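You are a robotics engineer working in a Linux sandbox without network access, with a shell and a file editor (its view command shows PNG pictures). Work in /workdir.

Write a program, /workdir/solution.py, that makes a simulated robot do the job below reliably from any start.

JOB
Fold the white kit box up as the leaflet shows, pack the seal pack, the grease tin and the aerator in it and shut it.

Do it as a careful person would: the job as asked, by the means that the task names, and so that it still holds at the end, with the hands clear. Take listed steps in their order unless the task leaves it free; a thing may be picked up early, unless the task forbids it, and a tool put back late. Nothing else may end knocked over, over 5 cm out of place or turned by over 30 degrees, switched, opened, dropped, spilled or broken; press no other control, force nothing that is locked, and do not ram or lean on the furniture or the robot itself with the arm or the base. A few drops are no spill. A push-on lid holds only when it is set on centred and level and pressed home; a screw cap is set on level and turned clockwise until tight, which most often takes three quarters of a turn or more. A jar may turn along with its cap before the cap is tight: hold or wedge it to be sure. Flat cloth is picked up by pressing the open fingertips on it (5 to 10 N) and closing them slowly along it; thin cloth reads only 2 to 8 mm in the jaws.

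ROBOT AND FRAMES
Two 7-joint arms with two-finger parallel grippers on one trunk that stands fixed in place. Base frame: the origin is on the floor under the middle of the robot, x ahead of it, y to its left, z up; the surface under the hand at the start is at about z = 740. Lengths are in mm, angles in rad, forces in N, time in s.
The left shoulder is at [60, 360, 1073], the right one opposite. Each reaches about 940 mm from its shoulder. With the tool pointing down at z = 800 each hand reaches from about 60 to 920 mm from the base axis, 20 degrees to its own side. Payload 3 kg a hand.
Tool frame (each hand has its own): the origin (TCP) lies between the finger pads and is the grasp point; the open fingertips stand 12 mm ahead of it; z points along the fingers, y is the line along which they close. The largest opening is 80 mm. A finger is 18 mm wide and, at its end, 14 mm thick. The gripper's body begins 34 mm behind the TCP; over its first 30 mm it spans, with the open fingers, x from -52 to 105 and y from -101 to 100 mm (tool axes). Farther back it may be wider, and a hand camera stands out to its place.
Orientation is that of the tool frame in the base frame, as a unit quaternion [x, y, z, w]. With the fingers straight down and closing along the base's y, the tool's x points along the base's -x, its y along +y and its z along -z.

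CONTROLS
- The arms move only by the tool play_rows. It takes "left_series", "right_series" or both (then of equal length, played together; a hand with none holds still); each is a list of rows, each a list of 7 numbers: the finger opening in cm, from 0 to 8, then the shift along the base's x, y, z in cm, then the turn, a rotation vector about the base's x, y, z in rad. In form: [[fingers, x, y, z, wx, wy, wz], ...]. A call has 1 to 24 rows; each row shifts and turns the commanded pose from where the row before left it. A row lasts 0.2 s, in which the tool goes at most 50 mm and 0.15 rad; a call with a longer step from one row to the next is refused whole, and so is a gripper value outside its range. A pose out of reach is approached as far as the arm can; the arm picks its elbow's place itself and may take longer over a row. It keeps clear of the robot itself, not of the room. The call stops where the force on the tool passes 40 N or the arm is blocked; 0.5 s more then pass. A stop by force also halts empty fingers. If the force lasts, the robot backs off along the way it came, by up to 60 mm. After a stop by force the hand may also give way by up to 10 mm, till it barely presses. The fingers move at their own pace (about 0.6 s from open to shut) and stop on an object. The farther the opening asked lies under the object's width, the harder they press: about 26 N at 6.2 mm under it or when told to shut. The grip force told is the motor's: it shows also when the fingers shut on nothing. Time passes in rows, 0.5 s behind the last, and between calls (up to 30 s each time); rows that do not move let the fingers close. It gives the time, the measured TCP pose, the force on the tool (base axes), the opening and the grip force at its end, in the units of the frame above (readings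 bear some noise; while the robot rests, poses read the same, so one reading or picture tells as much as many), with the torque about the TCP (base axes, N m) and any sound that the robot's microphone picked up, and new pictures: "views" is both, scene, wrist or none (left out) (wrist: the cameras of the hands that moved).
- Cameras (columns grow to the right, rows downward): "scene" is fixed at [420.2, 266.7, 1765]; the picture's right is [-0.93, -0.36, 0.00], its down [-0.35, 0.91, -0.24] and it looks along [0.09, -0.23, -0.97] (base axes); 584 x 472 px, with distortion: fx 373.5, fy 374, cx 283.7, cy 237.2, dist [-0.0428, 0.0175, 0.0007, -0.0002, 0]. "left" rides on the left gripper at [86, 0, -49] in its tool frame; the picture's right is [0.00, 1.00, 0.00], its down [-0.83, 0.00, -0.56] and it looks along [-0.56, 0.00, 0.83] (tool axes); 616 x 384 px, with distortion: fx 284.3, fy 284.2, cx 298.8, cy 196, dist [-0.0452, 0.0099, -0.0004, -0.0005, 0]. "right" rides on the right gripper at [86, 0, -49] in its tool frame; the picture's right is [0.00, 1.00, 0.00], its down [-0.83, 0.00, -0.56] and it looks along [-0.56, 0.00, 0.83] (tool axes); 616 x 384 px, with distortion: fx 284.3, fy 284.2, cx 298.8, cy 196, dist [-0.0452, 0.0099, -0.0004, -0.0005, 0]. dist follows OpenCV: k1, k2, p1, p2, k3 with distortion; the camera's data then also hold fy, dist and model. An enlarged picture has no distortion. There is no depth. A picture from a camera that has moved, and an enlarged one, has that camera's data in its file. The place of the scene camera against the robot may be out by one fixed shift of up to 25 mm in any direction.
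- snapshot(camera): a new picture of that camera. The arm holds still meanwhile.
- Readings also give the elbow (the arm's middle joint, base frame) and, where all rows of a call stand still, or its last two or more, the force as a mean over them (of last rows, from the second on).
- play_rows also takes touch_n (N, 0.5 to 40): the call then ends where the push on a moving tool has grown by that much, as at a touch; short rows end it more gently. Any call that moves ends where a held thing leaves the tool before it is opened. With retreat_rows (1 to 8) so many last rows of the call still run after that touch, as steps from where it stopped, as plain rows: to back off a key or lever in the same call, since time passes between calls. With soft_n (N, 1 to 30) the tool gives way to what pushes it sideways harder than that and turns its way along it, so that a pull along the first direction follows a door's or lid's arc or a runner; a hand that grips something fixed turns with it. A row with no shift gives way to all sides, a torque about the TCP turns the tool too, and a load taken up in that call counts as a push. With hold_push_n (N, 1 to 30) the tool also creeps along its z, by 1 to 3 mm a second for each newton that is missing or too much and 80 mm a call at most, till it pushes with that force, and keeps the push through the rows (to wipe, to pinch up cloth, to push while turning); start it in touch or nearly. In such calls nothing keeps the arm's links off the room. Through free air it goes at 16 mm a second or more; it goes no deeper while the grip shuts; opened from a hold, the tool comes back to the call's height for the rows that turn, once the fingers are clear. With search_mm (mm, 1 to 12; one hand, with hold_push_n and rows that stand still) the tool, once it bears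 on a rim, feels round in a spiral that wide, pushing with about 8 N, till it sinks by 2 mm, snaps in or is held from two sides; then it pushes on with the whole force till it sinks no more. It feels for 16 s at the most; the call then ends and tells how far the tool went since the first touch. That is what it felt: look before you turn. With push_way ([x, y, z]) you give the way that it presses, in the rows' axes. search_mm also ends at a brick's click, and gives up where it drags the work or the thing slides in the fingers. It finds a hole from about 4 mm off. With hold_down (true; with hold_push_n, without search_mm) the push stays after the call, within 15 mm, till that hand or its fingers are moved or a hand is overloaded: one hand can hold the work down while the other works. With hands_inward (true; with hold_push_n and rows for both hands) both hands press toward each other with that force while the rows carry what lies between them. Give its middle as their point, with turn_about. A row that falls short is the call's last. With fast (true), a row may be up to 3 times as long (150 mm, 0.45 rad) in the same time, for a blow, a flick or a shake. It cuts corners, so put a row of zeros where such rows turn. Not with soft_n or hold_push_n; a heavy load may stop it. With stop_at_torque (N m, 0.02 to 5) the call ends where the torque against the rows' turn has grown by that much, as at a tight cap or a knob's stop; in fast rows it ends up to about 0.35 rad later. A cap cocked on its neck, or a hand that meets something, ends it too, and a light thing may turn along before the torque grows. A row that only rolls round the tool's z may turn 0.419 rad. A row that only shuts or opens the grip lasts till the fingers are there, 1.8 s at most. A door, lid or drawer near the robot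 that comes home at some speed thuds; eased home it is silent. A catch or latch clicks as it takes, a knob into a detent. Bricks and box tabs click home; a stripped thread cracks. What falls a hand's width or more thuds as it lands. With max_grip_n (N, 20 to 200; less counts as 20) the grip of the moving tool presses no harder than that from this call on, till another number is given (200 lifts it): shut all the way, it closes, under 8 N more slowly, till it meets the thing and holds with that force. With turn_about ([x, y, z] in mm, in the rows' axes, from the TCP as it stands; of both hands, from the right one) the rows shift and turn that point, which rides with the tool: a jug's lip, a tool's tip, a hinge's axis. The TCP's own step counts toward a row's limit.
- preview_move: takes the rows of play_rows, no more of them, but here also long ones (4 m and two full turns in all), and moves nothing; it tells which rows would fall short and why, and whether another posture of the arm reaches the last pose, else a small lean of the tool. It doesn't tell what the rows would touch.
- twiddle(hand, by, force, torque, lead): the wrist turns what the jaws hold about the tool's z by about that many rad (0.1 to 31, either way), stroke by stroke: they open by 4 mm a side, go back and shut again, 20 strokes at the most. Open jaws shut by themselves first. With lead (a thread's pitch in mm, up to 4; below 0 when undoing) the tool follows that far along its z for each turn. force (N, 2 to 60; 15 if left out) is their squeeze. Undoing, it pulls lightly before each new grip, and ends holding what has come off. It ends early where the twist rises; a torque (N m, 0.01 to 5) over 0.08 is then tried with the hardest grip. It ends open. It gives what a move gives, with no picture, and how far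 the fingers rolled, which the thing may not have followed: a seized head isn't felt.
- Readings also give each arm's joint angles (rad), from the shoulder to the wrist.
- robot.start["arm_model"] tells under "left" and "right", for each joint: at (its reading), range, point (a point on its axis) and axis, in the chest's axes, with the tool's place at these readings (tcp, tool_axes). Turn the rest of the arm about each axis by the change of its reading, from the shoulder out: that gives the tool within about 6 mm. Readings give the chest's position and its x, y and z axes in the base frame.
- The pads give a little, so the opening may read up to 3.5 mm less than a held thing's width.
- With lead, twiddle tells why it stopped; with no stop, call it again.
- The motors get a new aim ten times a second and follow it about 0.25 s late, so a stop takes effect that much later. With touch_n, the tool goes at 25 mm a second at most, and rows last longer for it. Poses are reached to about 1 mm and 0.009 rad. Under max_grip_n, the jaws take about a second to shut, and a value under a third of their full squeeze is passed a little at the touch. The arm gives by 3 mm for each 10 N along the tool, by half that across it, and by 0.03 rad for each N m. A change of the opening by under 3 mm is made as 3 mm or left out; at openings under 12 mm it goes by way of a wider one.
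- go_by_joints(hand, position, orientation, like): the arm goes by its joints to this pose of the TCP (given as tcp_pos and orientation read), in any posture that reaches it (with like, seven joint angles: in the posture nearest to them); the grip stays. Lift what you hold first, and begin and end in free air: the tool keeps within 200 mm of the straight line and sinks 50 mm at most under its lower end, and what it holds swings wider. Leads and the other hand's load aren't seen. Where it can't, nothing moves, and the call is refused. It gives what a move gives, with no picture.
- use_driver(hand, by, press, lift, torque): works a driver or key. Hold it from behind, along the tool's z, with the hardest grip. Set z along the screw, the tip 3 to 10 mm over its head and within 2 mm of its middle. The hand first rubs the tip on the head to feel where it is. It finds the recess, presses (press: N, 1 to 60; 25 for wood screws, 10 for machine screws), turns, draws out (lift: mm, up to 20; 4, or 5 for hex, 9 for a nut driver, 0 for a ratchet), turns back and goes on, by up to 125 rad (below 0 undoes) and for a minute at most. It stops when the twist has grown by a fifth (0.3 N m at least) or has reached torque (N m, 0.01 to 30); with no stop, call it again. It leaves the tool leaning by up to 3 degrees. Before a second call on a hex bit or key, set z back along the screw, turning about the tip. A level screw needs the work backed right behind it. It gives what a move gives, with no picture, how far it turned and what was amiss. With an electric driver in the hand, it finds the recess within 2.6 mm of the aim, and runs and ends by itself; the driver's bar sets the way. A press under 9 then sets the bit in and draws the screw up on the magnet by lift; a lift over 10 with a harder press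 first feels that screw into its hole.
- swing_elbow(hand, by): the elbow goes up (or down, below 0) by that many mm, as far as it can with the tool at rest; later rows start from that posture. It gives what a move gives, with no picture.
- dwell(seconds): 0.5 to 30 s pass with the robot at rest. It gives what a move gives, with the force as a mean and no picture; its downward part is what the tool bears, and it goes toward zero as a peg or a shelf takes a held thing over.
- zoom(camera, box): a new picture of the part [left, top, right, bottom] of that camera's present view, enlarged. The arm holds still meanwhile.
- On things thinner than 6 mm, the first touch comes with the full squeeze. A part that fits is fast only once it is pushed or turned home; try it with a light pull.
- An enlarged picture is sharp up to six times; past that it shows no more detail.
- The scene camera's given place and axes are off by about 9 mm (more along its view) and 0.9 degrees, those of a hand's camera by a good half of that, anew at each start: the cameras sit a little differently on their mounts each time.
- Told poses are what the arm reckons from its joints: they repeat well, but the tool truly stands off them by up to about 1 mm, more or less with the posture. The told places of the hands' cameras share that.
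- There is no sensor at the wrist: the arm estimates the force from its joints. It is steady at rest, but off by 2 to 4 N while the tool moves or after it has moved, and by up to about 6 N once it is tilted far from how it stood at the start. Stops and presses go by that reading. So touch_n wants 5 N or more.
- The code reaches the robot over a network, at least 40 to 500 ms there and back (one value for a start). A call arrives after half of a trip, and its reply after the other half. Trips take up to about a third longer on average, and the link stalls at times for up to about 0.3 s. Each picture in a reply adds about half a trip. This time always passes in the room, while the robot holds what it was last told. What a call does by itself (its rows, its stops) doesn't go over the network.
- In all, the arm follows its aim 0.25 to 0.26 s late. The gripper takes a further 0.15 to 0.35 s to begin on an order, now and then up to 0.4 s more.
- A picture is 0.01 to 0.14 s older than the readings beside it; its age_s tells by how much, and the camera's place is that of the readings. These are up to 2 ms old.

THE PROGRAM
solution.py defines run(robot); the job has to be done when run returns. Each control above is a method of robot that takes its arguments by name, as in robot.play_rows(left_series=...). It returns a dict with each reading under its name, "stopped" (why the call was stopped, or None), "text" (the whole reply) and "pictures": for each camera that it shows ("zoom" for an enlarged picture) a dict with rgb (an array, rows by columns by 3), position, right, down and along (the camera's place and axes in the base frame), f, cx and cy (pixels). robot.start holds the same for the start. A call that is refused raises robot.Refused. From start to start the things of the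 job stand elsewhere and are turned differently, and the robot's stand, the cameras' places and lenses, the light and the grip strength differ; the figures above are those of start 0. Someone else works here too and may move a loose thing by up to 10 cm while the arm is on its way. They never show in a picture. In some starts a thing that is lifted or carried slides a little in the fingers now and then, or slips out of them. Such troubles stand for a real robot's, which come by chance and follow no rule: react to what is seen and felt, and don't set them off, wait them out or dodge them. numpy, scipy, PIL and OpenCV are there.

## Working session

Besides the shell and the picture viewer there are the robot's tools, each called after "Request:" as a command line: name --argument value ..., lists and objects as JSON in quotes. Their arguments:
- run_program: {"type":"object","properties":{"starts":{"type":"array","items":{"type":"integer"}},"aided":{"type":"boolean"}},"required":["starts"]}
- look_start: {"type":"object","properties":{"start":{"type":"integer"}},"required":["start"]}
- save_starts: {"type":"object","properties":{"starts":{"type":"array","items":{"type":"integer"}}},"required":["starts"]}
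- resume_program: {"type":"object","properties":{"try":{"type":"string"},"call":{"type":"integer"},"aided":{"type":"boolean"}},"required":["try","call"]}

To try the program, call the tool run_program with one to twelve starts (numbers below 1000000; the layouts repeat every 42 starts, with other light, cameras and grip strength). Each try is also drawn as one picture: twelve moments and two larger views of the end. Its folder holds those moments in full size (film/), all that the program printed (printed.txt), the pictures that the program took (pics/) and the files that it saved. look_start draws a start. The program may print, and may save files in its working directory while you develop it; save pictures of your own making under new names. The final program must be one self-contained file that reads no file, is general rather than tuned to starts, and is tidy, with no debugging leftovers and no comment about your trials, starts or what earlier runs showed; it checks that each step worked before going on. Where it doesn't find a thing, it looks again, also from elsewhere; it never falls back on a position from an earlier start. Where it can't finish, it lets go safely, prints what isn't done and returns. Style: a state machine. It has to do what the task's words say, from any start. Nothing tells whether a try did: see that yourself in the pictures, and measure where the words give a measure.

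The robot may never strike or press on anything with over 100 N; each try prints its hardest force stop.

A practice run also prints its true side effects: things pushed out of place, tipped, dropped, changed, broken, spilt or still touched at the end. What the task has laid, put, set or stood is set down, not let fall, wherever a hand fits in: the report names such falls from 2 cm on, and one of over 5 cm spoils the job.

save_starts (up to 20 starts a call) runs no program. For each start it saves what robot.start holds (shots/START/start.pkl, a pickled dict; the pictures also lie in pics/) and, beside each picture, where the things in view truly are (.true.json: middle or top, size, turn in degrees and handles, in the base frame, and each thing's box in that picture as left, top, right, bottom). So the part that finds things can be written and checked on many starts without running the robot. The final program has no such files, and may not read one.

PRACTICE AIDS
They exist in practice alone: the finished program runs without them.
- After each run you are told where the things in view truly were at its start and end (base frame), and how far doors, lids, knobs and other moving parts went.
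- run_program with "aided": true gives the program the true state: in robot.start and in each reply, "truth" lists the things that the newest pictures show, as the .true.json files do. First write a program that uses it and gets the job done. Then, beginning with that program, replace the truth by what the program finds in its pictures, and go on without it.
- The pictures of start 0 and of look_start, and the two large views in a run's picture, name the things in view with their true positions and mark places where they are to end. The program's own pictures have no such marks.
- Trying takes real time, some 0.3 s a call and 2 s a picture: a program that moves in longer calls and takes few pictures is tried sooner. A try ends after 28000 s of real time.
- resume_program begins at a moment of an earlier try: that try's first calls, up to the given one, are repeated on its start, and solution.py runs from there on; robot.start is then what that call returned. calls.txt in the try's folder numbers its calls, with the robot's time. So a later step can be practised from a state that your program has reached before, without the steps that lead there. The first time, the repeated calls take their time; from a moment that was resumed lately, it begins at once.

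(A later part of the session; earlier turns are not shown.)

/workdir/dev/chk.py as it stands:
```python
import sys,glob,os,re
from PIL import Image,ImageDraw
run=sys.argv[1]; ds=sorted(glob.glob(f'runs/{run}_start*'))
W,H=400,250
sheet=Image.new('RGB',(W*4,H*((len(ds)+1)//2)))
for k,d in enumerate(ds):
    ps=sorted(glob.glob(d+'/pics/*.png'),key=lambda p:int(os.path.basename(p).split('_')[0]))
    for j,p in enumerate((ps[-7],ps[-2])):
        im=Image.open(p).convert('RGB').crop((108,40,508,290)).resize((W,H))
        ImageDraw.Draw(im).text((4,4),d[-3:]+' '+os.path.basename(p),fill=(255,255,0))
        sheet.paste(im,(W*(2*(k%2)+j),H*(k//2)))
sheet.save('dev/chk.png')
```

View /workdir/dev/chk111.png

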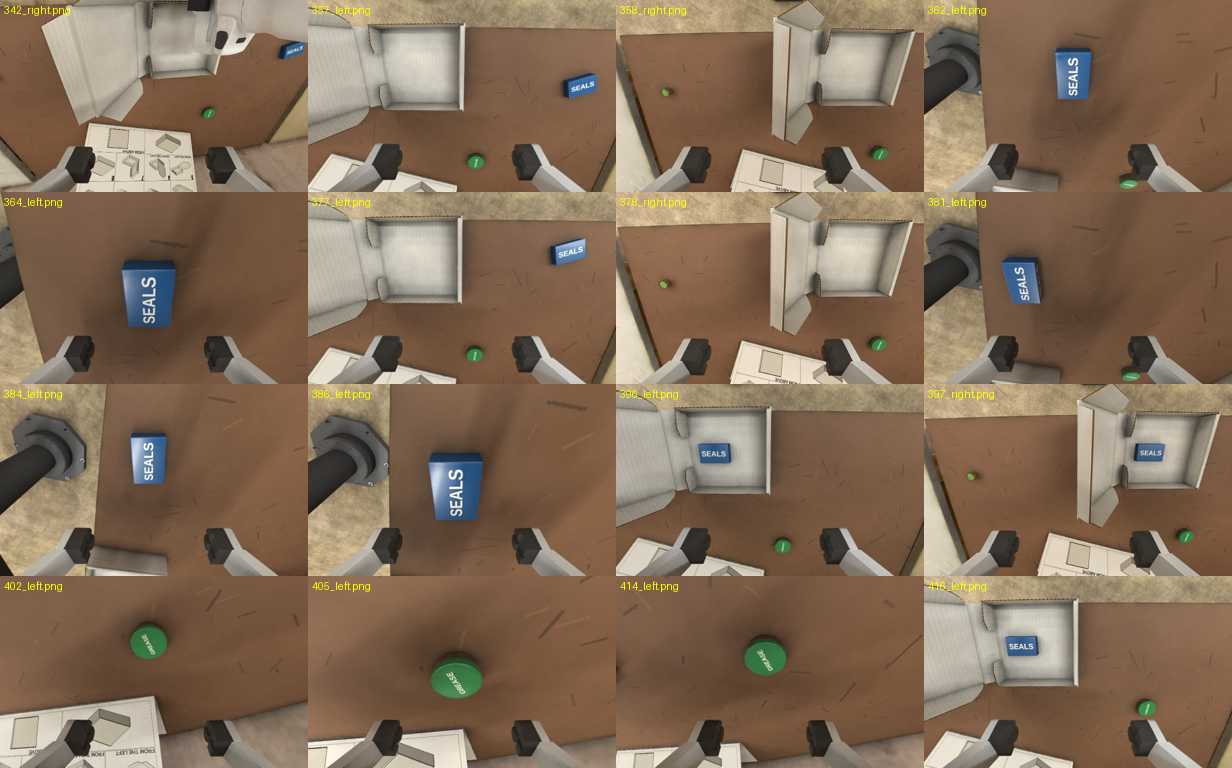

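Request:
run_program --starts '[112,113,114,115,116,117,118,119,120,121]'

```text
start 112: the program ran to its end; ended at 837 s after 402 calls; force stops 0; side effects: none; picture: runs/099_start112/film.png
truly, at the start (base frame, mm): white kit box middle [577.0, -167.0, 741.0], turned -20.0 degrees; seal pack middle [470.0, 205.0, 750.0], turned 86.0 degrees; white kit box inside top [577.0, -166.0, 743.0], turned -20.0 degrees; grease tin middle [686.0, 271.0, 750.0], turned -30.0 degrees; aerator middle [707.0, -405.0, 749.0], turned 97.0 degrees; white kit box lid flap middle [698.0, 158.0, 741.0], turned to 0.0 degrees (shut 90.0, open 0.0); white kit box lid middle [659.0, 54.0, 741.0], turned to 0.0 degrees (shut 90.0, open 0.0); white kit box left lid wing middle [561.0, 94.0, 741.0], turned to 0.0 degrees (shut 90.0, open 0.0); white kit box right lid wing middle [760.0, 20.0, 741.0], turned to 0.0 degrees (shut 90.0, open 0.0); white kit box wall top middle [525.0, -306.0, 741.0], turned to -0.0 degrees (shut 90.0, open 0.0); white kit box inner wall middle [515.0, -331.0, 741.0], turned to 0.0 degrees (shut 90.0, open 0.0); white kit box front wall middle [534.0, -281.0, 741.0], turned to -0.0 degrees (shut 90.0, open 0.0); white kit box back wall middle [619.0, -54.0, 741.0], turned to -0.0 degrees (shut 90.0, open 0.0); white kit box right front ear middle [642.0, -323.0, 741.0], turned to -0.0 degrees (shut 90.0, open 0.0); white kit box left back ear middle [511.0, -14.0, 741.0], turned to 0.0 degrees (shut 90.0, open 0.0); white kit box left front ear middle [426.0, -242.0, 741.0], turned to -0.0 degrees (shut 90.0, open 0.0)
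truly, at the end (base frame, mm): white kit box inside top [566.0, -89.0, 743.0], turned -3.0 degrees; white kit box wall top middle [562.0, -184.0, 790.0], turned to 86.1 degrees (shut 90.0, open 0.0); white kit box front wall middle [562.0, -187.0, 766.0], turned to 89.4 degrees (shut 90.0, open 0.0); white kit box lid flap middle [562.0, -177.0, 768.0], turned to 89.8 degrees (shut 90.0, open 0.0); white kit box inner wall middle [562.0, -180.0, 766.0], turned to 93.1 degrees (shut 90.0, open 0.0); white kit box lid middle [566.0, -86.0, 788.0], turned to 90.4 degrees (shut 90.0, open 0.0); white kit box right lid wing middle [654.0, -93.0, 770.0], turned to 87.7 degrees (shut 90.0, open 0.0); white kit box right side middle [658.0, -95.0, 766.0], turned to 89.2 degrees (shut 90.0, open 0.0); white kit box back wall middle [571.0, 6.0, 766.0], turned to 90.2 degrees (shut 90.0, open 0.0); white kit box left lid wing middle [479.0, -85.0, 770.0], turned to 87.8 degrees (shut 90.0, open 0.0); white kit box left side middle [475.0, -86.0, 766.0], turned to 89.8 degrees (shut 90.0, open 0.0); leaflet middle [911.0, -80.0, 873.0], turned -85.0 degrees
truly, parts that move: white kit box lid flap turns from 90 (shut) to 0 (open) degrees: 0 at the start, -15.6 to 106.7 on the way, 89.8 at the end; white kit box lid turns from 90 (shut) to 0 (open) degrees: 0 at the start, -1.6 to 90.4 on the way, 90.4 at the end; white kit box left lid wing turns from 90 (shut) to 0 (open) degrees: 0 at the start, 0 to 104.7 on the way, 87.8 at the end; white kit box right lid wing turns from 90 (shut) to 0 (open) degrees: 0 at the start, 0 to 103 on the way, 87.7 at the end; white kit box wall top turns from 90 (shut) to 0 (open) degrees: -0 at the start, -0 to 97.1 on the way, 86.1 at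 the end; white kit box inner wall turns from 90 (shut) to 0 (open) degrees: 0 at the start, 0 to 108.6 on the way, 93.1 at the end; white kit box front wall turns from 90 (shut) to 0 (open) degrees: -0 at the start, -0.2 to 91.2 on the way, 89.4 at the end; white kit box back wall turns from 90 (shut) to 0 (open) degrees: -0 at the start, -2.8 to 90.5 on the way, 90.2 at the end
The box is folded, packed and shut.

start 113: the program ran to its end; ended at 795 s after 341 calls; force stops 1, the hardest at 40 N; side effects: none; picture: runs/099_start113/film.png
truly, at the start (base frame, mm): white kit box middle [582.0, 144.0, 741.0], turned 166.0 degrees; seal pack middle [503.0, 570.0, 750.0], turned 39.0 degrees; white kit box inside top [581.0, 142.0, 743.0], turned 166.0 degrees; grease tin middle [600.0, 429.0, 750.0], turned 153.0 degrees; aerator middle [548.0, -340.0, 749.0], turned 30.0 degrees; white kit box lid middle [525.0, -86.0, 741.0], turned to 0.0 degrees (shut 90.0, open 0.0); white kit box right lid wing middle [421.0, -63.0, 741.0], turned to 0.0 degrees (shut 90.0, open 0.0); white kit box back wall middle [553.0, 27.0, 741.0], turned to -0.0 degrees (shut 90.0, open 0.0); white kit box lid flap middle [498.0, -193.0, 741.0], turned to 0.0 degrees (shut 90.0, open 0.0); white kit box right back ear middle [441.0, 55.0, 741.0], turned to 0.0 degrees (shut 90.0, open 0.0); white kit box left lid wing middle [627.0, -114.0, 741.0], turned to 0.0 degrees (shut 90.0, open 0.0); white kit box left back ear middle [665.0, -1.0, 741.0], turned to 0.0 degrees (shut 90.0, open 0.0); white kit box right side middle [469.0, 172.0, 741.0], turned to 0.0 degrees (shut 90.0, open 0.0); white kit box right front ear middle [499.0, 290.0, 741.0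], turned to -0.0 degrees (shut 90.0, open 0.0); white kit box inner wall middle [624.0, 314.0, 741.0], turned to 0.0 degrees (shut 90.0, open 0.0); white kit box wall top middle [617.0, 288.0, 741.0], turned to -0.0 degrees (shut 90.0, open 0.0)
truly, at the end (base frame, mm): white kit box inside top [520.0, 90.0, 743.0], turned -180.0 degrees; white kit box wall top middle [519.0, 185.0, 790.0], turned to 84.1 degrees (shut 90.0, open 0.0); white kit box lid flap middle [519.0, 177.0, 768.0], turned to 87.4 degrees (shut 90.0, open 0.0); white kit box front wall middle [519.0, 188.0, 766.0], turned to 89.4 degrees (shut 90.0, open 0.0); white kit box inner wall middle [519.0, 181.0, 767.0], turned to 95.0 degrees (shut 90.0, open 0.0); white kit box lid middle [520.0, 85.0, 789.0], turned to 92.4 degrees (shut 90.0, open 0.0); white kit box left lid wing middle [607.0, 89.0, 770.0], turned to 87.7 degrees (shut 90.0, open 0.0); white kit box left side middle [611.0, 92.0, 766.0], turned to 89.2 degrees (shut 90.0, open 0.0); white kit box back wall middle [520.0, -6.0, 766.0], turned to 88.1 degrees (shut 90.0, open 0.0); white kit box right lid wing middle [432.0, 87.0, 770.0], turned to 87.8 degrees (shut 90.0, open 0.0); white kit box right side middle [428.0, 91.0, 766.0], turned to 89.9 degrees (shut 90.0, open 0.0); leaflet middle [912.0, 99.0, 873.0], turned -106.0 degrees
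truly, parts that move: white kit box lid turns from 90 (shut) to 0 (open) degrees: 0 at the start, -1.6 to 92.4 on the way, 92.4 at the end; white kit box right lid wing turns from 90 (shut) to 0 (open) degrees: 0 at the start, 0 to 105.3 on the way, 87.8 at the end; white kit box back wall turns from 90 (shut) to 0 (open) degrees: -0 at the start, -2.8 to 90.5 on the way, 88.1 at the end; white kit box lid flap turns from 90 (shut) to 0 (open) degrees: 0 at the start, -16.2 to 109.7 on the way, 87.4 at the end; white kit box right back ear turns from 90 (shut) to 0 (open) degrees: 0 at the start, -9.8 to 134.5 on the way, 89.5 at the end; white kit box left lid wing turns from 90 (shut) to 0 (open) degrees: 0 at the start, 0 to 103.3 on the way, 87.7 at the end; white kit box left back ear turns from 90 (shut) to 0 (open) degrees: 0 at the start, -7.6 to 134.5 on the way, 89.7 at the end; white kit box right side turns from 90 (shut) to 0 (open) degrees: 0 at the start, 0 to 140.6 on the way, 89.9 at the end
place: stopped in row 5 (left hand): the force on the tool passed its limit at 40 N (the readings are from after the stop); the commanded pose is now the measured one
The box is folded, packed and shut.

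start 114: the program ran to its end; ended at 731 s after 373 calls; force stops 0; side effects: none; picture: runs/099_start114/film.png
truly, at the start (base frame, mm): white kit box middle [585.0, 192.0, 741.0], turned -162.0 degrees; seal pack middle [541.0, 491.0, 750.0], turned -44.0 degrees; white kit box inside top [585.0, 190.0, 743.0], turned -162.0 degrees; grease tin middle [602.0, 591.0, 750.0], turned 90.0 degrees; aerator middle [462.0, -73.0, 749.0], turned 50.0 degrees; white kit box lid middle [656.0, -33.0, 741.0], turned to 0.0 degrees (shut 90.0, open 0.0); white kit box back wall middle [621.0, 77.0, 741.0], turned to -0.0 degrees (shut 90.0, open 0.0); white kit box right lid wing middle [556.0, -68.0, 741.0], turned to 0.0 degrees (shut 90.0, open 0.0); white kit box right back ear middle [511.0, 43.0, 741.0], turned to 0.0 degrees (shut 90.0, open 0.0); white kit box left lid wing middle [758.0, -5.0, 741.0], turned to 0.0 degrees (shut 90.0, open 0.0); white kit box lid flap middle [689.0, -139.0, 741.0], turned to 0.0 degrees (shut 90.0, open 0.0); white kit box left back ear middle [731.0, 112.0, 741.0], turned to 0.0 degrees (shut 90.0, open 0.0); white kit box right front ear middle [438.0, 274.0, 741.0], turned to -0.0 degrees (shut 90.0, open 0.0); white kit box right side middle [474.0, 157.0, 741.0], turned to 0.0 degrees (shut 90.0, open 0.0); white kit box inner wall middle [532.0, 359.0, 741.0], turned to 0.0 degrees (shut 90.0, open 0.0); leaflet middle [937.0, 18.0, 873.0], turned -97.0 degrees
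truly, at the end (base frame, mm): white kit box inside top [572.0, 86.0, 743.0], turned -177.0 degrees; white kit box wall top middle [568.0, 181.0, 790.0], turned to 83.5 degrees (shut 90.0, open 0.0); white kit box front wall middle [568.0, 184.0, 766.0], turned to 89.4 degrees (shut 90.0, open 0.0); white kit box inner wall middle [568.0, 177.0, 767.0], turned to 95.6 degrees (shut 90.0, open 0.0); white kit box lid flap middle [568.0, 174.0, 767.0], turned to 88.4 degrees (shut 90.0, open 0.0); white kit box lid middle [572.0, 82.0, 788.0], turned to 91.6 degrees (shut 90.0, open 0.0); white kit box left lid wing middle [660.0, 89.0, 769.0], turned to 87.7 degrees (shut 90.0, open 0.0); white kit box left side middle [664.0, 92.0, 766.0], turned to 89.2 degrees (shut 90.0, open 0.0); white kit box back wall middle [576.0, -9.0, 766.0], turned to 89.2 degrees (shut 90.0, open 0.0); white kit box right lid wing middle [484.0, 81.0, 769.0], turned to 87.8 degrees (shut 90.0, open 0.0); white kit box right side middle [481.0, 84.0, 766.0], turned to 89.9 degrees (shut 90.0, open 0.0); leaflet middle [937.0, 18.0, 873.0], turned -97.0 degrees
truly, parts that move: white kit box lid turns from 90 (shut) to 0 (open) degrees: 0 at the start, -1.7 to 91.6 on the way, 91.6 at the end; white kit box back wall turns from 90 (shut) to 0 (open) degrees: -0 at the start, -2.9 to 90.5 on the way, 89.2 at the end; white kit box right lid wing turns from 90 (shut) to 0 (open) degrees: 0 at the start, 0 to 103.4 on the way, 87.8 at the end; white kit box right back ear turns from 90 (shut) to 0 (open) degrees: 0 at the start, -22 to 134.3 on the way, 89.5 at the end; white kit box left lid wing turns from 90 (shut) to 0 (open) degrees: 0 at the start, 0 to 103.1 on the way, 87.7 at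 the end; white kit box lid flap turns from 90 (shut) to 0 (open) degrees: 0 at the start, -15.8 to 106 on the way, 88.4 at the end; white kit box left back ear turns from 90 (shut) to 0 (open) degrees: 0 at the start, -10 to 135.1 on the way, 90.1 at the end; white kit box right front ear turns from 90 (shut) to 0 (open) degrees: -0 at the start, -21.6 to 134.8 on the way, 89.6 at the end
The box is folded, packed and shut.

start 115: the program ran to its end; ended at 753 s after 385 calls; force stops 0; side effects: none; picture: runs/099_start115/film.png
truly, at the start (base frame, mm): white kit box middle [724.0, 116.0, 741.0], turned 175.0 degrees; seal pack middle [753.0, 425.0, 750.0], turned 172.0 degrees; white kit box inside top [723.0, 114.0, 743.0], turned 175.0 degrees; grease tin middle [630.0, 357.0, 750.0], turned 29.0 degrees; aerator middle [703.0, -307.0, 749.0], turned 177.0 degrees; white kit box right lid wing middle [597.0, -113.0, 741.0], turned to 0.0 degrees (shut 90.0, open 0.0); white kit box right back ear middle [598.0, 6.0, 741.0], turned to 0.0 degrees (shut 90.0, open 0.0); white kit box right front ear middle [619.0, 248.0, 741.0], turned to -0.0 degrees (shut 90.0, open 0.0); white kit box lid middle [702.0, -120.0, 741.0], turned to 0.0 degrees (shut 90.0, open 0.0); white kit box right side middle [608.0, 126.0, 741.0], turned to 0.0 degrees (shut 90.0, open 0.0); white kit box back wall middle [713.0, -5.0, 741.0], turned to -0.0 degrees (shut 90.0, open 0.0); white kit box lid flap middle [693.0, -230.0, 741.0], turned to 0.0 degrees (shut 90.0, open 0.0); white kit box inner wall middle [739.0, 290.0, 741.0], turned to 0.0 degrees (shut 90.0, open 0.0); white kit box wall top middle [737.0, 263.0, 741.0], turned to -0.0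 degrees (shut 90.0, open 0.0); white kit box front wall middle [734.0, 236.0, 741.0], turned to -0.0 degrees (shut 90.0, open 0.0); white kit box left lid wing middle [808.0, -132.0, 741.0], turned to 0.0 degrees (shut 90.0, open 0.0)
truly, at the end (base frame, mm): white kit box inside top [619.0, 90.0, 743.0], turned -180.0 degrees; white kit box wall top middle [618.0, 185.0, 790.0], turned to 86.4 degrees (shut 90.0, open 0.0); white kit box front wall middle [618.0, 188.0, 766.0], turned to 89.4 degrees (shut 90.0, open 0.0); white kit box lid flap middle [618.0, 177.0, 768.0], turned to 89.1 degrees (shut 90.0, open 0.0); white kit box inner wall middle [618.0, 181.0, 766.0], turned to 92.7 degrees (shut 90.0, open 0.0); white kit box lid middle [619.0, 86.0, 788.0], turned to 91.0 degrees (shut 90.0, open 0.0); white kit box left lid wing middle [707.0, 90.0, 770.0], turned to 87.7 degrees (shut 90.0, open 0.0); white kit box left side middle [711.0, 92.0, 766.0], turned to 89.2 degrees (shut 90.0, open 0.0); white kit box back wall middle [619.0, -5.0, 766.0], turned to 89.7 degrees (shut 90.0, open 0.0); white kit box right lid wing middle [531.0, 89.0, 770.0], turned to 87.8 degrees (shut 90.0, open 0.0); white kit box right side middle [527.0, 91.0, 766.0], turned to 89.9 degrees (shut 90.0, open 0.0); white kit box right back ear middle [555.0, -2.0, 765.0], turned to 89.6 degrees (shut 90.0, open 0.0)
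truly, parts that move: white kit box right lid wing turns from 90 (shut) to 0 (open) degrees: 0 at the start, 0 to 103.3 on the way, 87.8 at the end; white kit box right back ear turns from 90 (shut) to 0 (open) degrees: 0 at the start, -17.8 to 135.3 on the way, 89.6 at the end; white kit box right front ear turns from 90 (shut) to 0 (open) degrees: -0 at the start, -17.4 to 135 on the way, 89.6 at the end; white kit box lid turns from 90 (shut) to 0 (open) degrees: 0 at the start, -1.6 to 91 on the way, 91 at the end; white kit box right side turns from 90 (shut) to 0 (open) degrees: 0 at the start, -0.3 to 143.9 on the way, 89.9 at the end; white kit box back wall turns from 90 (shut) to 0 (open) degrees: -0 at the start, -2.9 to 90.5 on the way, 89.7 at the end; white kit box lid flap turns from 90 (shut) to 0 (open) degrees: 0 at the start, -15.8 to 107.4 on the way, 89.1 at the end; white kit box inner wall turns from 90 (shut) to 0 (open) degrees: 0 at the start, 0 to 108.4 on the way, 92.7 at the end
The box is folded, packed and shut.

start 116: the program ran to its end; ended at 1026 s after 461 calls; force stops 0; side effects: none; picture: runs/099_start116/film.png
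truly, at the start (base frame, mm): white kit box middle [648.0, -102.0, 741.0], turned 165.0 degrees; seal pack middle [501.0, 141.0, 750.0], turned -22.0 degrees; white kit box inside top [648.0, -104.0, 743.0], turned 165.0 degrees; grease tin middle [609.0, 231.0, 750.0], turned -37.0 degrees; aerator middle [579.0, -536.0, 749.0], turned 124.0 degrees; white kit box lid flap middle [558.0, -438.0, 741.0], turned to 0.0 degrees (shut 90.0, open 0.0); white kit box lid middle [587.0, -331.0, 741.0], turned to 0.0 degrees (shut 90.0, open 0.0); white kit box right lid wing middle [484.0, -306.0, 741.0], turned to 0.0 degrees (shut 90.0, open 0.0); white kit box left lid wing middle [688.0, -361.0, 741.0], turned to 0.0 degrees (shut 90.0, open 0.0); white kit box right front ear middle [568.0, 46.0, 741.0], turned to -0.0 degrees (shut 90.0, open 0.0); white kit box back wall middle [617.0, -219.0, 741.0], turned to -0.0 degrees (shut 90.0, open 0.0); white kit box inner wall middle [694.0, 67.0, 741.0], turned to 0.0 degrees (shut 90.0, open 0.0); white kit box wall top middle [687.0, 41.0, 741.0], turned to -0.0 degrees (shut 90.0, open 0.0); white kit box front wall middle [680.0, 14.0, 741.0], turned to -0.0 degrees (shut 90.0, open 0.0); white kit box right back ear middle [505.0, -188.0, 741.0], turned to 0.0 degrees (shut 90.0, open 0.0); white kit box left back ear middle [728.0, -249.0, 741.0], turned to 0.0 degrees (shut 90.0, open 0.0)
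truly, at the end (base frame, mm): white kit box inside top [569.0, 95.0, 743.0], turned -178.0 degrees; white kit box wall top middle [566.0, 190.0, 790.0], turned to 85.5 degrees (shut 90.0, open 0.0); white kit box front wall middle [566.0, 193.0, 766.0], turned to 89.4 degrees (shut 90.0, open 0.0); white kit box lid flap middle [567.0, 182.0, 768.0], turned to 88.3 degrees (shut 90.0, open 0.0); white kit box inner wall middle [566.0, 186.0, 766.0], turned to 93.7 degrees (shut 90.0, open 0.0); white kit box lid middle [569.0, 91.0, 789.0], turned to 91.7 degrees (shut 90.0, open 0.0); white kit box left lid wing middle [657.0, 96.0, 770.0], turned to 87.7 degrees (shut 90.0, open 0.0); white kit box left side middle [661.0, 99.0, 766.0], turned to 89.2 degrees (shut 90.0, open 0.0); white kit box back wall middle [572.0, -1.0, 766.0], turned to 88.9 degrees (shut 90.0, open 0.0); white kit box right lid wing middle [481.0, 91.0, 770.0], turned to 87.8 degrees (shut 90.0, open 0.0); white kit box right side middle [477.0, 94.0, 766.0], turned to 89.9 degrees (shut 90.0, open 0.0); leaflet middle [954.0, -66.0, 873.0], turned -93.0 degrees
truly, parts that move: white kit box lid flap turns from 90 (shut) to 0 (open) degrees: 0 at the start, -15.9 to 107.8 on the way, 88.3 at the end; white kit box lid turns from 90 (shut) to 0 (open) degrees: 0 at the start, -1.6 to 91.7 on the way, 91.7 at the end; white kit box right lid wing turns from 90 (shut) to 0 (open) degrees: 0 at the start, -0.2 to 104.6 on the way, 87.8 at the end; white kit box left lid wing turns from 90 (shut) to 0 (open) degrees: 0 at the start, 0 to 103.2 on the way, 87.7 at the end; white kit box right front ear turns from 90 (shut) to 0 (open) degrees: -0 at the start, -20.2 to 134.6 on the way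, 89.6 at the end; white kit box back wall turns from 90 (shut) to 0 (open) degrees: -0 at the start, -2.8 to 90.5 on the way, 88.9 at the end; white kit box inner wall turns from 90 (shut) to 0 (open) degrees: 0 at the start, 0 to 108.5 on the way, 93.7 at the end; white kit box wall top turns from 90 (shut) to 0 (open) degrees: -0 at the start, -0 to 97.4 on the way, 85.5 at the end
pack: stopped in row 7 (right hand): the held thing left the tool; the commanded pose is now the measured one
pack: stopped in row 5 (right hand): the held thing left the tool; the commanded pose is now the measured one
The box is folded, packed and shut.

start 117: the program ran to its end; ended at 869 s after 402 calls; force stops 0; side effects: none; picture: runs/099_start117/film.png
truly, at the start (base frame, mm): white kit box middle [639.0, 15.0, 741.0], turned 160.0 degrees; seal pack middle [506.0, 230.0, 750.0], turned -116.0 degrees; white kit box inside top [638.0, 14.0, 743.0], turned 160.0 degrees; grease tin middle [682.0, 433.0, 750.0], turned 90.0 degrees; aerator middle [418.0, -154.0, 749.0], turned -8.0 degrees; white kit box left lid wing middle [657.0, -246.0, 741.0], turned to 0.0 degrees (shut 90.0, open 0.0); white kit box left back ear middle [707.0, -137.0, 741.0], turned to 0.0 degrees (shut 90.0, open 0.0); white kit box lid middle [558.0, -207.0, 741.0], turned to 0.0 degrees (shut 90.0, open 0.0); white kit box back wall middle [598.0, -98.0, 741.0], turned to -0.0 degrees (shut 90.0, open 0.0); white kit box lid flap middle [521.0, -311.0, 741.0], turned to 0.0 degrees (shut 90.0, open 0.0); white kit box right lid wing middle [458.0, -174.0, 741.0], turned to 0.0 degrees (shut 90.0, open 0.0); white kit box right front ear middle [572.0, 170.0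, 741.0], turned to -0.0 degrees (shut 90.0, open 0.0); white kit box left side middle [748.0, -24.0, 741.0], turned to 0.0 degrees (shut 90.0, open 0.0); white kit box right back ear middle [489.0, -58.0, 741.0], turned to 0.0 degrees (shut 90.0, open 0.0); leaflet middle [921.0, -8.0, 873.0], turned -86.0 degrees; white kit box right side middle [530.0, 55.0, 741.0], turned to 0.0 degrees (shut 90.0, open 0.0)
truly, at the end (base frame, mm): white kit box inside top [571.0, 97.0, 743.0], turned -179.0 degrees; white kit box wall top middle [569.0, 192.0, 790.0], turned to 84.6 degrees (shut 90.0, open 0.0); white kit box front wall middle [569.0, 195.0, 766.0], turned to 89.4 degrees (shut 90.0, open 0.0); white kit box lid flap middle [569.0, 184.0, 768.0], turned to 87.4 degrees (shut 90.0, open 0.0); white kit box inner wall middle [569.0, 188.0, 767.0], turned to 94.5 degrees (shut 90.0, open 0.0); white kit box lid middle [571.0, 92.0, 788.0], turned to 92.4 degrees (shut 90.0, open 0.0); white kit box left lid wing middle [659.0, 97.0, 770.0], turned to 87.7 degrees (shut 90.0, open 0.0); white kit box left side middle [663.0, 100.0, 766.0], turned to 89.3 degrees (shut 90.0, open 0.0); white kit box back wall middle [573.0, 1.0, 766.0], turned to 88.3 degrees (shut 90.0, open 0.0); white kit box right lid wing middle [483.0, 93.0, 770.0], turned to 87.8 degrees (shut 90.0, open 0.0); white kit box right side middle [480.0, 96.0, 766.0], turned to 89.9 degrees (shut 90.0, open 0.0); leaflet middle [921.0, -8.0, 873.0], turned -86.0 degrees
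truly, parts that move: white kit box left lid wing turns from 90 (shut) to 0 (open) degrees: 0 at the start, 0 to 103.4 on the way, 87.7 at the end; white kit box left back ear turns from 90 (shut) to 0 (open) degrees: 0 at the start, -12.4 to 134.9 on the way, 89.6 at the end; white kit box lid turns from 90 (shut) to 0 (open) degrees: 0 at the start, -1.6 to 92.4 on the way, 92.4 at the end; white kit box back wall turns from 90 (shut) to 0 (open) degrees: -0 at the start, -2.9 to 90.5 on the way, 88.3 at the end; white kit box lid flap turns from 90 (shut) to 0 (open) degrees: 0 at the start, -16 to 108.5 on the way, 87.4 at the end; white kit box right lid wing turns from 90 (shut) to 0 (open) degrees: 0 at the start, 0 to 103.3 on the way, 87.8 at the end; white kit box right front ear turns from 90 (shut) to 0 (open) degrees: -0 at the start, -12.6 to 134.7 on the way, 89.6 at the end; white kit box left side turns from 90 (shut) to 0 (open) degrees: 0 at the start, 0 to 141.8 on the way, 89.3 at the end
clear: the seal pack was not where it had been
The box is folded, packed and shut.

start 118: the program ran to its end; ended at 690 s after 354 calls; force stops 0; side effects: none; picture: runs/099_start118/film.png
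truly, at the start (base frame, mm): white kit box middle [688.0, 10.0, 741.0], turned 178.0 degrees; seal pack middle [570.0, 266.0, 750.0], turned 20.0 degrees; white kit box inside top [688.0, 8.0, 743.0], turned 178.0 degrees; grease tin middle [822.0, 236.0, 750.0], turned -72.0 degrees; aerator middle [604.0, -398.0, 749.0], turned 59.0 degrees; white kit box lid middle [680.0, -227.0, 741.0], turned to 0.0 degrees (shut 90.0, open 0.0); white kit box right lid wing middle [574.0, -227.0, 741.0], turned to 0.0 degrees (shut 90.0, open 0.0); white kit box inner wall middle [693.0, 185.0, 741.0], turned to 0.0 degrees (shut 90.0, open 0.0); white kit box right front ear middle [576.0, 136.0, 741.0], turned to -0.0 degrees (shut 90.0, open 0.0); white kit box back wall middle [684.0, -111.0, 741.0], turned to -0.0 degrees (shut 90.0, open 0.0); white kit box wall top middle [692.0, 158.0, 741.0], turned to -0.0 degrees (shut 90.0, open 0.0); white kit box right back ear middle [568.0, -107.0, 741.0], turned to 0.0 degrees (shut 90.0, open 0.0); white kit box front wall middle [691.0, 130.0, 741.0], turned to -0.0 degrees (shut 90.0, open 0.0); white kit box lid flap middle [677.0, -338.0, 741.0], turned to 0.0 degrees (shut 90.0, open 0.0); white kit box left lid wing middle [786.0, -233.0, 741.0], turned to 0.0 degrees (shut 90.0, open 0.0); white kit box left back ear middle [799.0, -114.0, 741.0], turned to 0.0 degrees (shut 90.0, open 0.0)
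truly, at the end (base frame, mm): white kit box inside top [588.0, 92.0, 743.0], turned -180.0 degrees; white kit box wall top middle [588.0, 187.0, 790.0], turned to 84.4 degrees (shut 90.0, open 0.0); white kit box front wall middle [588.0, 190.0, 766.0], turned to 89.4 degrees (shut 90.0, open 0.0); white kit box lid flap middle [588.0, 179.0, 768.0], turned to 88.6 degrees (shut 90.0, open 0.0); white kit box inner wall middle [588.0, 183.0, 767.0], turned to 94.7 degrees (shut 90.0, open 0.0); white kit box lid middle [588.0, 88.0, 788.0], turned to 91.5 degrees (shut 90.0, open 0.0); white kit box left lid wing middle [676.0, 91.0, 770.0], turned to 87.7 degrees (shut 90.0, open 0.0); white kit box left side middle [680.0, 94.0, 766.0], turned to 89.2 degrees (shut 90.0, open 0.0); white kit box back wall middle [588.0, -3.0, 766.0], turned to 89.2 degrees (shut 90.0, open 0.0); white kit box right lid wing middle [500.0, 91.0, 770.0], turned to 87.8 degrees (shut 90.0, open 0.0); white kit box right side middle [497.0, 93.0, 766.0], turned to 89.9 degrees (shut 90.0, open 0.0)
truly, parts that move: white kit box lid turns from 90 (shut) to 0 (open) degrees: 0 at the start, -1.6 to 91.5 on the way, 91.5 at the end; white kit box right lid wing turns from 90 (shut) to 0 (open) degrees: 0 at the start, -0.1 to 103.5 on the way, 87.8 at the end; white kit box inner wall turns from 90 (shut) to 0 (open) degrees: 0 at the start, 0 to 110.1 on the way, 94.7 at the end; white kit box right front ear turns from 90 (shut) to 0 (open) degrees: -0 at the start, -19.4 to 134.9 on the way, 89.6 at the end; white kit box back wall turns from 90 (shut) to 0 (open) degrees: -0 at the start, -2.8 to 90.5 on the way, 89.2 at the end; white kit box wall top turns from 90 (shut) to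 0 (open) degrees: -0 at the start, -0 to 97 on the way, 84.4 at the end; white kit box right back ear turns from 90 (shut) to 0 (open) degrees: 0 at the start, -19.8 to 135.1 on the way, 89.5 at the end; white kit box front wall turns from 90 (shut) to 0 (open) degrees: -0 at the start, -0 to 91.3 on the way, 89.4 at the end
The box is folded, packed and shut.

start 119: the program ran to its end; ended at 839 s after 421 calls; force stops 0; side effects: none; picture: runs/099_start119/film.png
truly, at the start (base frame, mm): white kit box middle [513.0, 67.0, 741.0], turned -152.0 degrees; seal pack middle [571.0, 310.0, 750.0], turned 146.0 degrees; white kit box inside top [514.0, 65.0, 743.0], turned -152.0 degrees; grease tin middle [525.0, 423.0, 750.0], turned -28.0 degrees; aerator middle [453.0, -257.0, 749.0], turned 136.0 degrees; white kit box right side middle [411.0, 13.0, 741.0], turned to 0.0 degrees (shut 90.0, open 0.0); white kit box right back ear middle [467.0, -93.0, 741.0], turned to 0.0 degrees (shut 90.0, open 0.0); white kit box left front ear middle [559.0, 229.0, 741.0], turned to -0.0 degrees (shut 90.0, open 0.0); white kit box back wall middle [570.0, -40.0, 741.0], turned to -0.0 degrees (shut 90.0, open 0.0); white kit box right front ear middle [354.0, 121.0, 741.0], turned to -0.0 degrees (shut 90.0, open 0.0); white kit box right lid wing middle [531.0, -194.0, 741.0], turned to 0.0 degrees (shut 90.0, open 0.0); white kit box front wall middle [457.0, 174.0, 741.0], turned to -0.0 degrees (shut 90.0, open 0.0); white kit box inner wall middle [432.0, 222.0, 741.0], turned to 0.0 degrees (shut 90.0, open 0.0); white kit box wall top middle [444.0, 198.0, 741.0], turned to -0.0 degrees (shut 90.0, open 0.0); white kit box lid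 middle [623.0, -142.0, 741.0], turned to 0.0 degrees (shut 90.0, open 0.0); white kit box left side middle [616.0, 121.0, 741.0], turned to 0.0 degrees (shut 90.0, open 0.0)
truly, at the end (base frame, mm): white kit box inside top [550.0, 93.0, 743.0], turned -176.0 degrees; white kit box wall top middle [544.0, 189.0, 790.0], turned to 84.9 degrees (shut 90.0, open 0.0); white kit box front wall middle [544.0, 192.0, 766.0], turned to 89.4 degrees (shut 90.0, open 0.0); white kit box inner wall middle [544.0, 185.0, 766.0], turned to 94.2 degrees (shut 90.0, open 0.0); white kit box lid flap middle [545.0, 181.0, 767.0], turned to 87.7 degrees (shut 90.0, open 0.0); white kit box lid middle [551.0, 89.0, 788.0], turned to 92.2 degrees (shut 90.0, open 0.0); white kit box left lid wing middle [638.0, 98.0, 769.0], turned to 87.7 degrees (shut 90.0, open 0.0); white kit box left side middle [642.0, 101.0, 766.0], turned to 89.3 degrees (shut 90.0, open 0.0); white kit box back wall middle [556.0, -2.0, 766.0], turned to 88.7 degrees (shut 90.0, open 0.0); white kit box right lid wing middle [463.0, 86.0, 769.0], turned to 87.8 degrees (shut 90.0, open 0.0); white kit box right side middle [459.0, 89.0, 766.0], turned to 89.9 degrees (shut 90.0, open 0.0); leaflet middle [899.0, 6.0, 873.0], turned -87.0 degrees
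truly, parts that move: white kit box right side turns from 90 (shut) to 0 (open) degrees: 0 at the start, 0 to 141.4 on the way, 89.9 at the end; white kit box right back ear turns from 90 (shut) to 0 (open) degrees: 0 at the start, -11.6 to 134.8 on the way, 89.5 at the end; white kit box left front ear turns from 90 (shut) to 0 (open) degrees: -0 at the start, -12.2 to 134.6 on the way, 89.6 at the end; white kit box back wall turns from 90 (shut) to 0 (open) degrees: -0 at the start, -2.9 to 90.5 on the way, 88.7 at the end; white kit box right front ear turns from 90 (shut) to 0 (open) degrees: -0 at the start, -11.3 to 134.3 on the way, 89.6 at the end; white kit box right lid wing turns from 90 (shut) to 0 (open) degrees: 0 at the start, 0 to 104.8 on the way, 87.8 at the end; white kit box front wall turns from 90 (shut) to 0 (open) degrees: -0 at the start, -0 to 91.1 on the way, 89.4 at the end; white kit box inner wall turns from 90 (shut) to 0 (open) degrees: 0 at the start, 0 to 109.1 on the way, 94.2 at the end
The box is folded, packed and shut.

start 120: the program ran to its end; ended at 700 s after 344 calls; force stops 0; side effects: none; picture: runs/099_start120/film.png
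truly, at the start (base frame, mm): white kit box middle [655.0, 54.0, 741.0], turned 155.0 degrees; seal pack middle [638.0, 622.0, 750.0], turned -37.0 degrees; white kit box inside top [654.0, 53.0, 743.0], turned 155.0 degrees; grease tin middle [708.0, 381.0, 750.0], turned -117.0 degrees; aerator middle [611.0, -356.0, 749.0], turned -106.0 degrees; white kit box right lid wing middle [458.0, -118.0, 741.0], turned to 0.0 degrees (shut 90.0, open 0.0); white kit box right back ear middle [500.0, -6.0, 741.0], turned to 0.0 degrees (shut 90.0, open 0.0); white kit box lid middle [556.0, -160.0, 741.0], turned to 0.0 degrees (shut 90.0, open 0.0); white kit box back wall middle [604.0, -55.0, 741.0], turned to -0.0 degrees (shut 90.0, open 0.0); white kit box right front ear middle [602.0, 214.0, 741.0], turned to -0.0 degrees (shut 90.0, open 0.0); white kit box right side middle [550.0, 103.0, 741.0], turned to 0.0 degrees (shut 90.0, open 0.0); white kit box lid flap middle [509.0, -261.0, 741.0], turned to 0.0 degrees (shut 90.0, open 0.0); white kit box left lid wing middle [650.0, -208.0, 741.0], turned to 0.0 degrees (shut 90.0, open 0.0); white kit box left back ear middle [709.0, -103.0, 741.0], turned to 0.0 degrees (shut 90.0, open 0.0); white kit box inner wall middle [729.0, 213.0, 741.0], turned to 0.0 degrees (shut 90.0, open 0.0); white kit box wall top middle [718.0, 189.0, 741.0], turned to -0.0 degrees (shut 90.0, open 0.0)
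truly, at the end (base frame, mm): white kit box inside top [565.0, 92.0, 743.0], turned -178.0 degrees; white kit box wall top middle [562.0, 187.0, 790.0], turned to 85.8 degrees (shut 90.0, open 0.0); white kit box lid flap middle [563.0, 179.0, 769.0], turned to 88.3 degrees (shut 90.0, open 0.0); white kit box front wall middle [562.0, 190.0, 766.0], turned to 89.4 degrees (shut 90.0, open 0.0); white kit box inner wall middle [563.0, 183.0, 766.0], turned to 93.3 degrees (shut 90.0, open 0.0); white kit box lid middle [565.0, 87.0, 789.0], turned to 91.7 degrees (shut 90.0, open 0.0); white kit box left lid wing middle [653.0, 93.0, 770.0], turned to 87.7 degrees (shut 90.0, open 0.0); white kit box left side middle [657.0, 96.0, 766.0], turned to 89.2 degrees (shut 90.0, open 0.0); white kit box back wall middle [568.0, -4.0, 766.0], turned to 88.7 degrees (shut 90.0, open 0.0); white kit box right lid wing middle [478.0, 88.0, 770.0], turned to 87.8 degrees (shut 90.0, open 0.0); white kit box right side middle [474.0, 91.0, 766.0], turned to 89.9 degrees (shut 90.0, open 0.0)
truly, parts that move: white kit box right lid wing turns from 90 (shut) to 0 (open) degrees: 0 at the start, 0 to 104.9 on the way, 87.8 at the end; white kit box right back ear turns from 90 (shut) to 0 (open) degrees: 0 at the start, -11.9 to 134.7 on the way, 89.5 at the end; white kit box lid turns from 90 (shut) to 0 (open) degrees: 0 at the start, -1.6 to 91.7 on the way, 91.7 at the end; white kit box back wall turns from 90 (shut) to 0 (open) degrees: -0 at the start, -2.8 to 90.5 on the way, 88.7 at the end; white kit box right front ear turns from 90 (shut) to 0 (open) degrees: -0 at the start, -11.6 to 134.2 on the way, 89.6 at the end; white kit box right side turns from 90 (shut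) to 0 (open) degrees: 0 at the start, 0 to 141.5 on the way, 89.9 at the end; white kit box lid flap turns from 90 (shut) to 0 (open) degrees: 0 at the start, -15.3 to 107.3 on the way, 88.3 at the end; white kit box left lid wing turns from 90 (shut) to 0 (open) degrees: 0 at the start, -0.1 to 102.5 on the way, 87.7 at the end
The box is folded, packed and shut.

start 121: the program ran to its end; ended at 734 s after 389 calls; force stops 1, the hardest at 40 N; side effects: none; picture: runs/099_start121/film.png
truly, at the start (base frame, mm): white kit box middle [648.0, -20.0, 741.0], turned 180.0 degrees; seal pack middle [525.0, 308.0, 750.0], turned 88.0 degrees; white kit box inside top [648.0, -22.0, 743.0], turned 180.0 degrees; grease tin middle [632.0, 347.0, 750.0], turned -69.0 degrees; aerator middle [534.0, -443.0, 749.0], turned -172.0 degrees; white kit box lid middle [647.0, -257.0, 741.0], turned to 0.0 degrees (shut 90.0, open 0.0); white kit box right lid wing middle [541.0, -259.0, 741.0], turned to 0.0 degrees (shut 90.0, open 0.0); white kit box back wall middle [648.0, -141.0, 741.0], turned to -0.0 degrees (shut 90.0, open 0.0); white kit box lid flap middle [647.0, -368.0, 741.0], turned to 0.0 degrees (shut 90.0, open 0.0); white kit box left lid wing middle [753.0, -260.0, 741.0], turned to 0.0 degrees (shut 90.0, open 0.0); white kit box right back ear middle [532.0, -140.0, 741.0], turned to 0.0 degrees (shut 90.0, open 0.0); white kit box left back ear middle [763.0, -141.0, 741.0], turned to 0.0 degrees (shut 90.0, open 0.0); white kit box right side middle [533.0, -20.0, 741.0], turned to 0.0 degrees (shut 90.0, open 0.0); white kit box left side middle [764.0, -21.0, 741.0], turned to 0.0 degrees (shut 90.0, open 0.0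); white kit box inner wall middle [649.0, 155.0, 741.0], turned to 0.0 degrees (shut 90.0, open 0.0); white kit box wall top middle [649.0, 128.0, 741.0], turned to -0.0 degrees (shut 90.0, open 0.0)
truly, at the end (base frame, mm): white kit box middle [560.0, 96.0, 741.0], turned -179.0 degrees; white kit box inside top [560.0, 95.0, 743.0], turned -179.0 degrees; white kit box wall top middle [558.0, 190.0, 790.0], turned to 84.5 degrees (shut 90.0, open 0.0); white kit box front wall middle [558.0, 193.0, 766.0], turned to 89.4 degrees (shut 90.0, open 0.0); white kit box lid flap middle [558.0, 182.0, 768.0], turned to 88.2 degrees (shut 90.0, open 0.0); white kit box inner wall middle [558.0, 186.0, 767.0], turned to 94.6 degrees (shut 90.0, open 0.0); white kit box lid middle [560.0, 91.0, 788.0], turned to 91.7 degrees (shut 90.0, open 0.0); white kit box left lid wing middle [647.0, 95.0, 770.0], turned to 87.7 degrees (shut 90.0, open 0.0); white kit box left side middle [651.0, 98.0, 766.0], turned to 89.2 degrees (shut 90.0, open 0.0); white kit box back wall middle [562.0, -1.0, 766.0], turned to 88.9 degrees (shut 90.0, open 0.0); white kit box right lid wing middle [472.0, 92.0, 770.0], turned to 87.8 degrees (shut 90.0, open 0.0); white kit box right side middle [468.0, 94.0, 766.0], turned to 89.9 degrees (shut 90.0, open 0.0); leaflet middle [911.0, 27.0, 873.0], turned -96.0 degrees
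truly, parts that move: white kit box lid turns from 90 (shut) to 0 (open) degrees: 0 at the start, -1.6 to 91.7 on the way, 91.7 at the end; white kit box right lid wing turns from 90 (shut) to 0 (open) degrees: 0 at the start, 0 to 106.2 on the way, 87.8 at the end; white kit box back wall turns from 90 (shut) to 0 (open) degrees: -0 at the start, -2.9 to 90.5 on the way, 88.9 at the end; white kit box lid flap turns from 90 (shut) to 0 (open) degrees: 0 at the start, -15.9 to 108 on the way, 88.2 at the end; white kit box left lid wing turns from 90 (shut) to 0 (open) degrees: 0 at the start, 0 to 103.2 on the way, 87.7 at the end; white kit box right back ear turns from 90 (shut) to 0 (open) degrees: 0 at the start, -12.8 to 135 on the way, 89.5 at the end; white kit box left back ear turns from 90 (shut) to 0 (open) degrees: 0 at the start, -9.9 to 135.3 on the way, 90 at the end; white kit box right side turns from 90 (shut) to 0 (open) degrees: 0 at the start, 0 to 142 on the way, 89.9 at the end
pack: stopped in row 1 (left hand): the held thing left the tool; the commanded pose is now the measured one
The box is folded, packed and shut.
```

```bash
cd /workdir; cmp solution.py /tmp/final_v1.py && echo same; python3 dev/chk.py 099; python3 -c "
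from PIL import Image
im=Image.open('dev/chk.png'); im.resize((im.width*3//4,im.height*3//4)).save('dev/chk.png')"
```

```text
same
```

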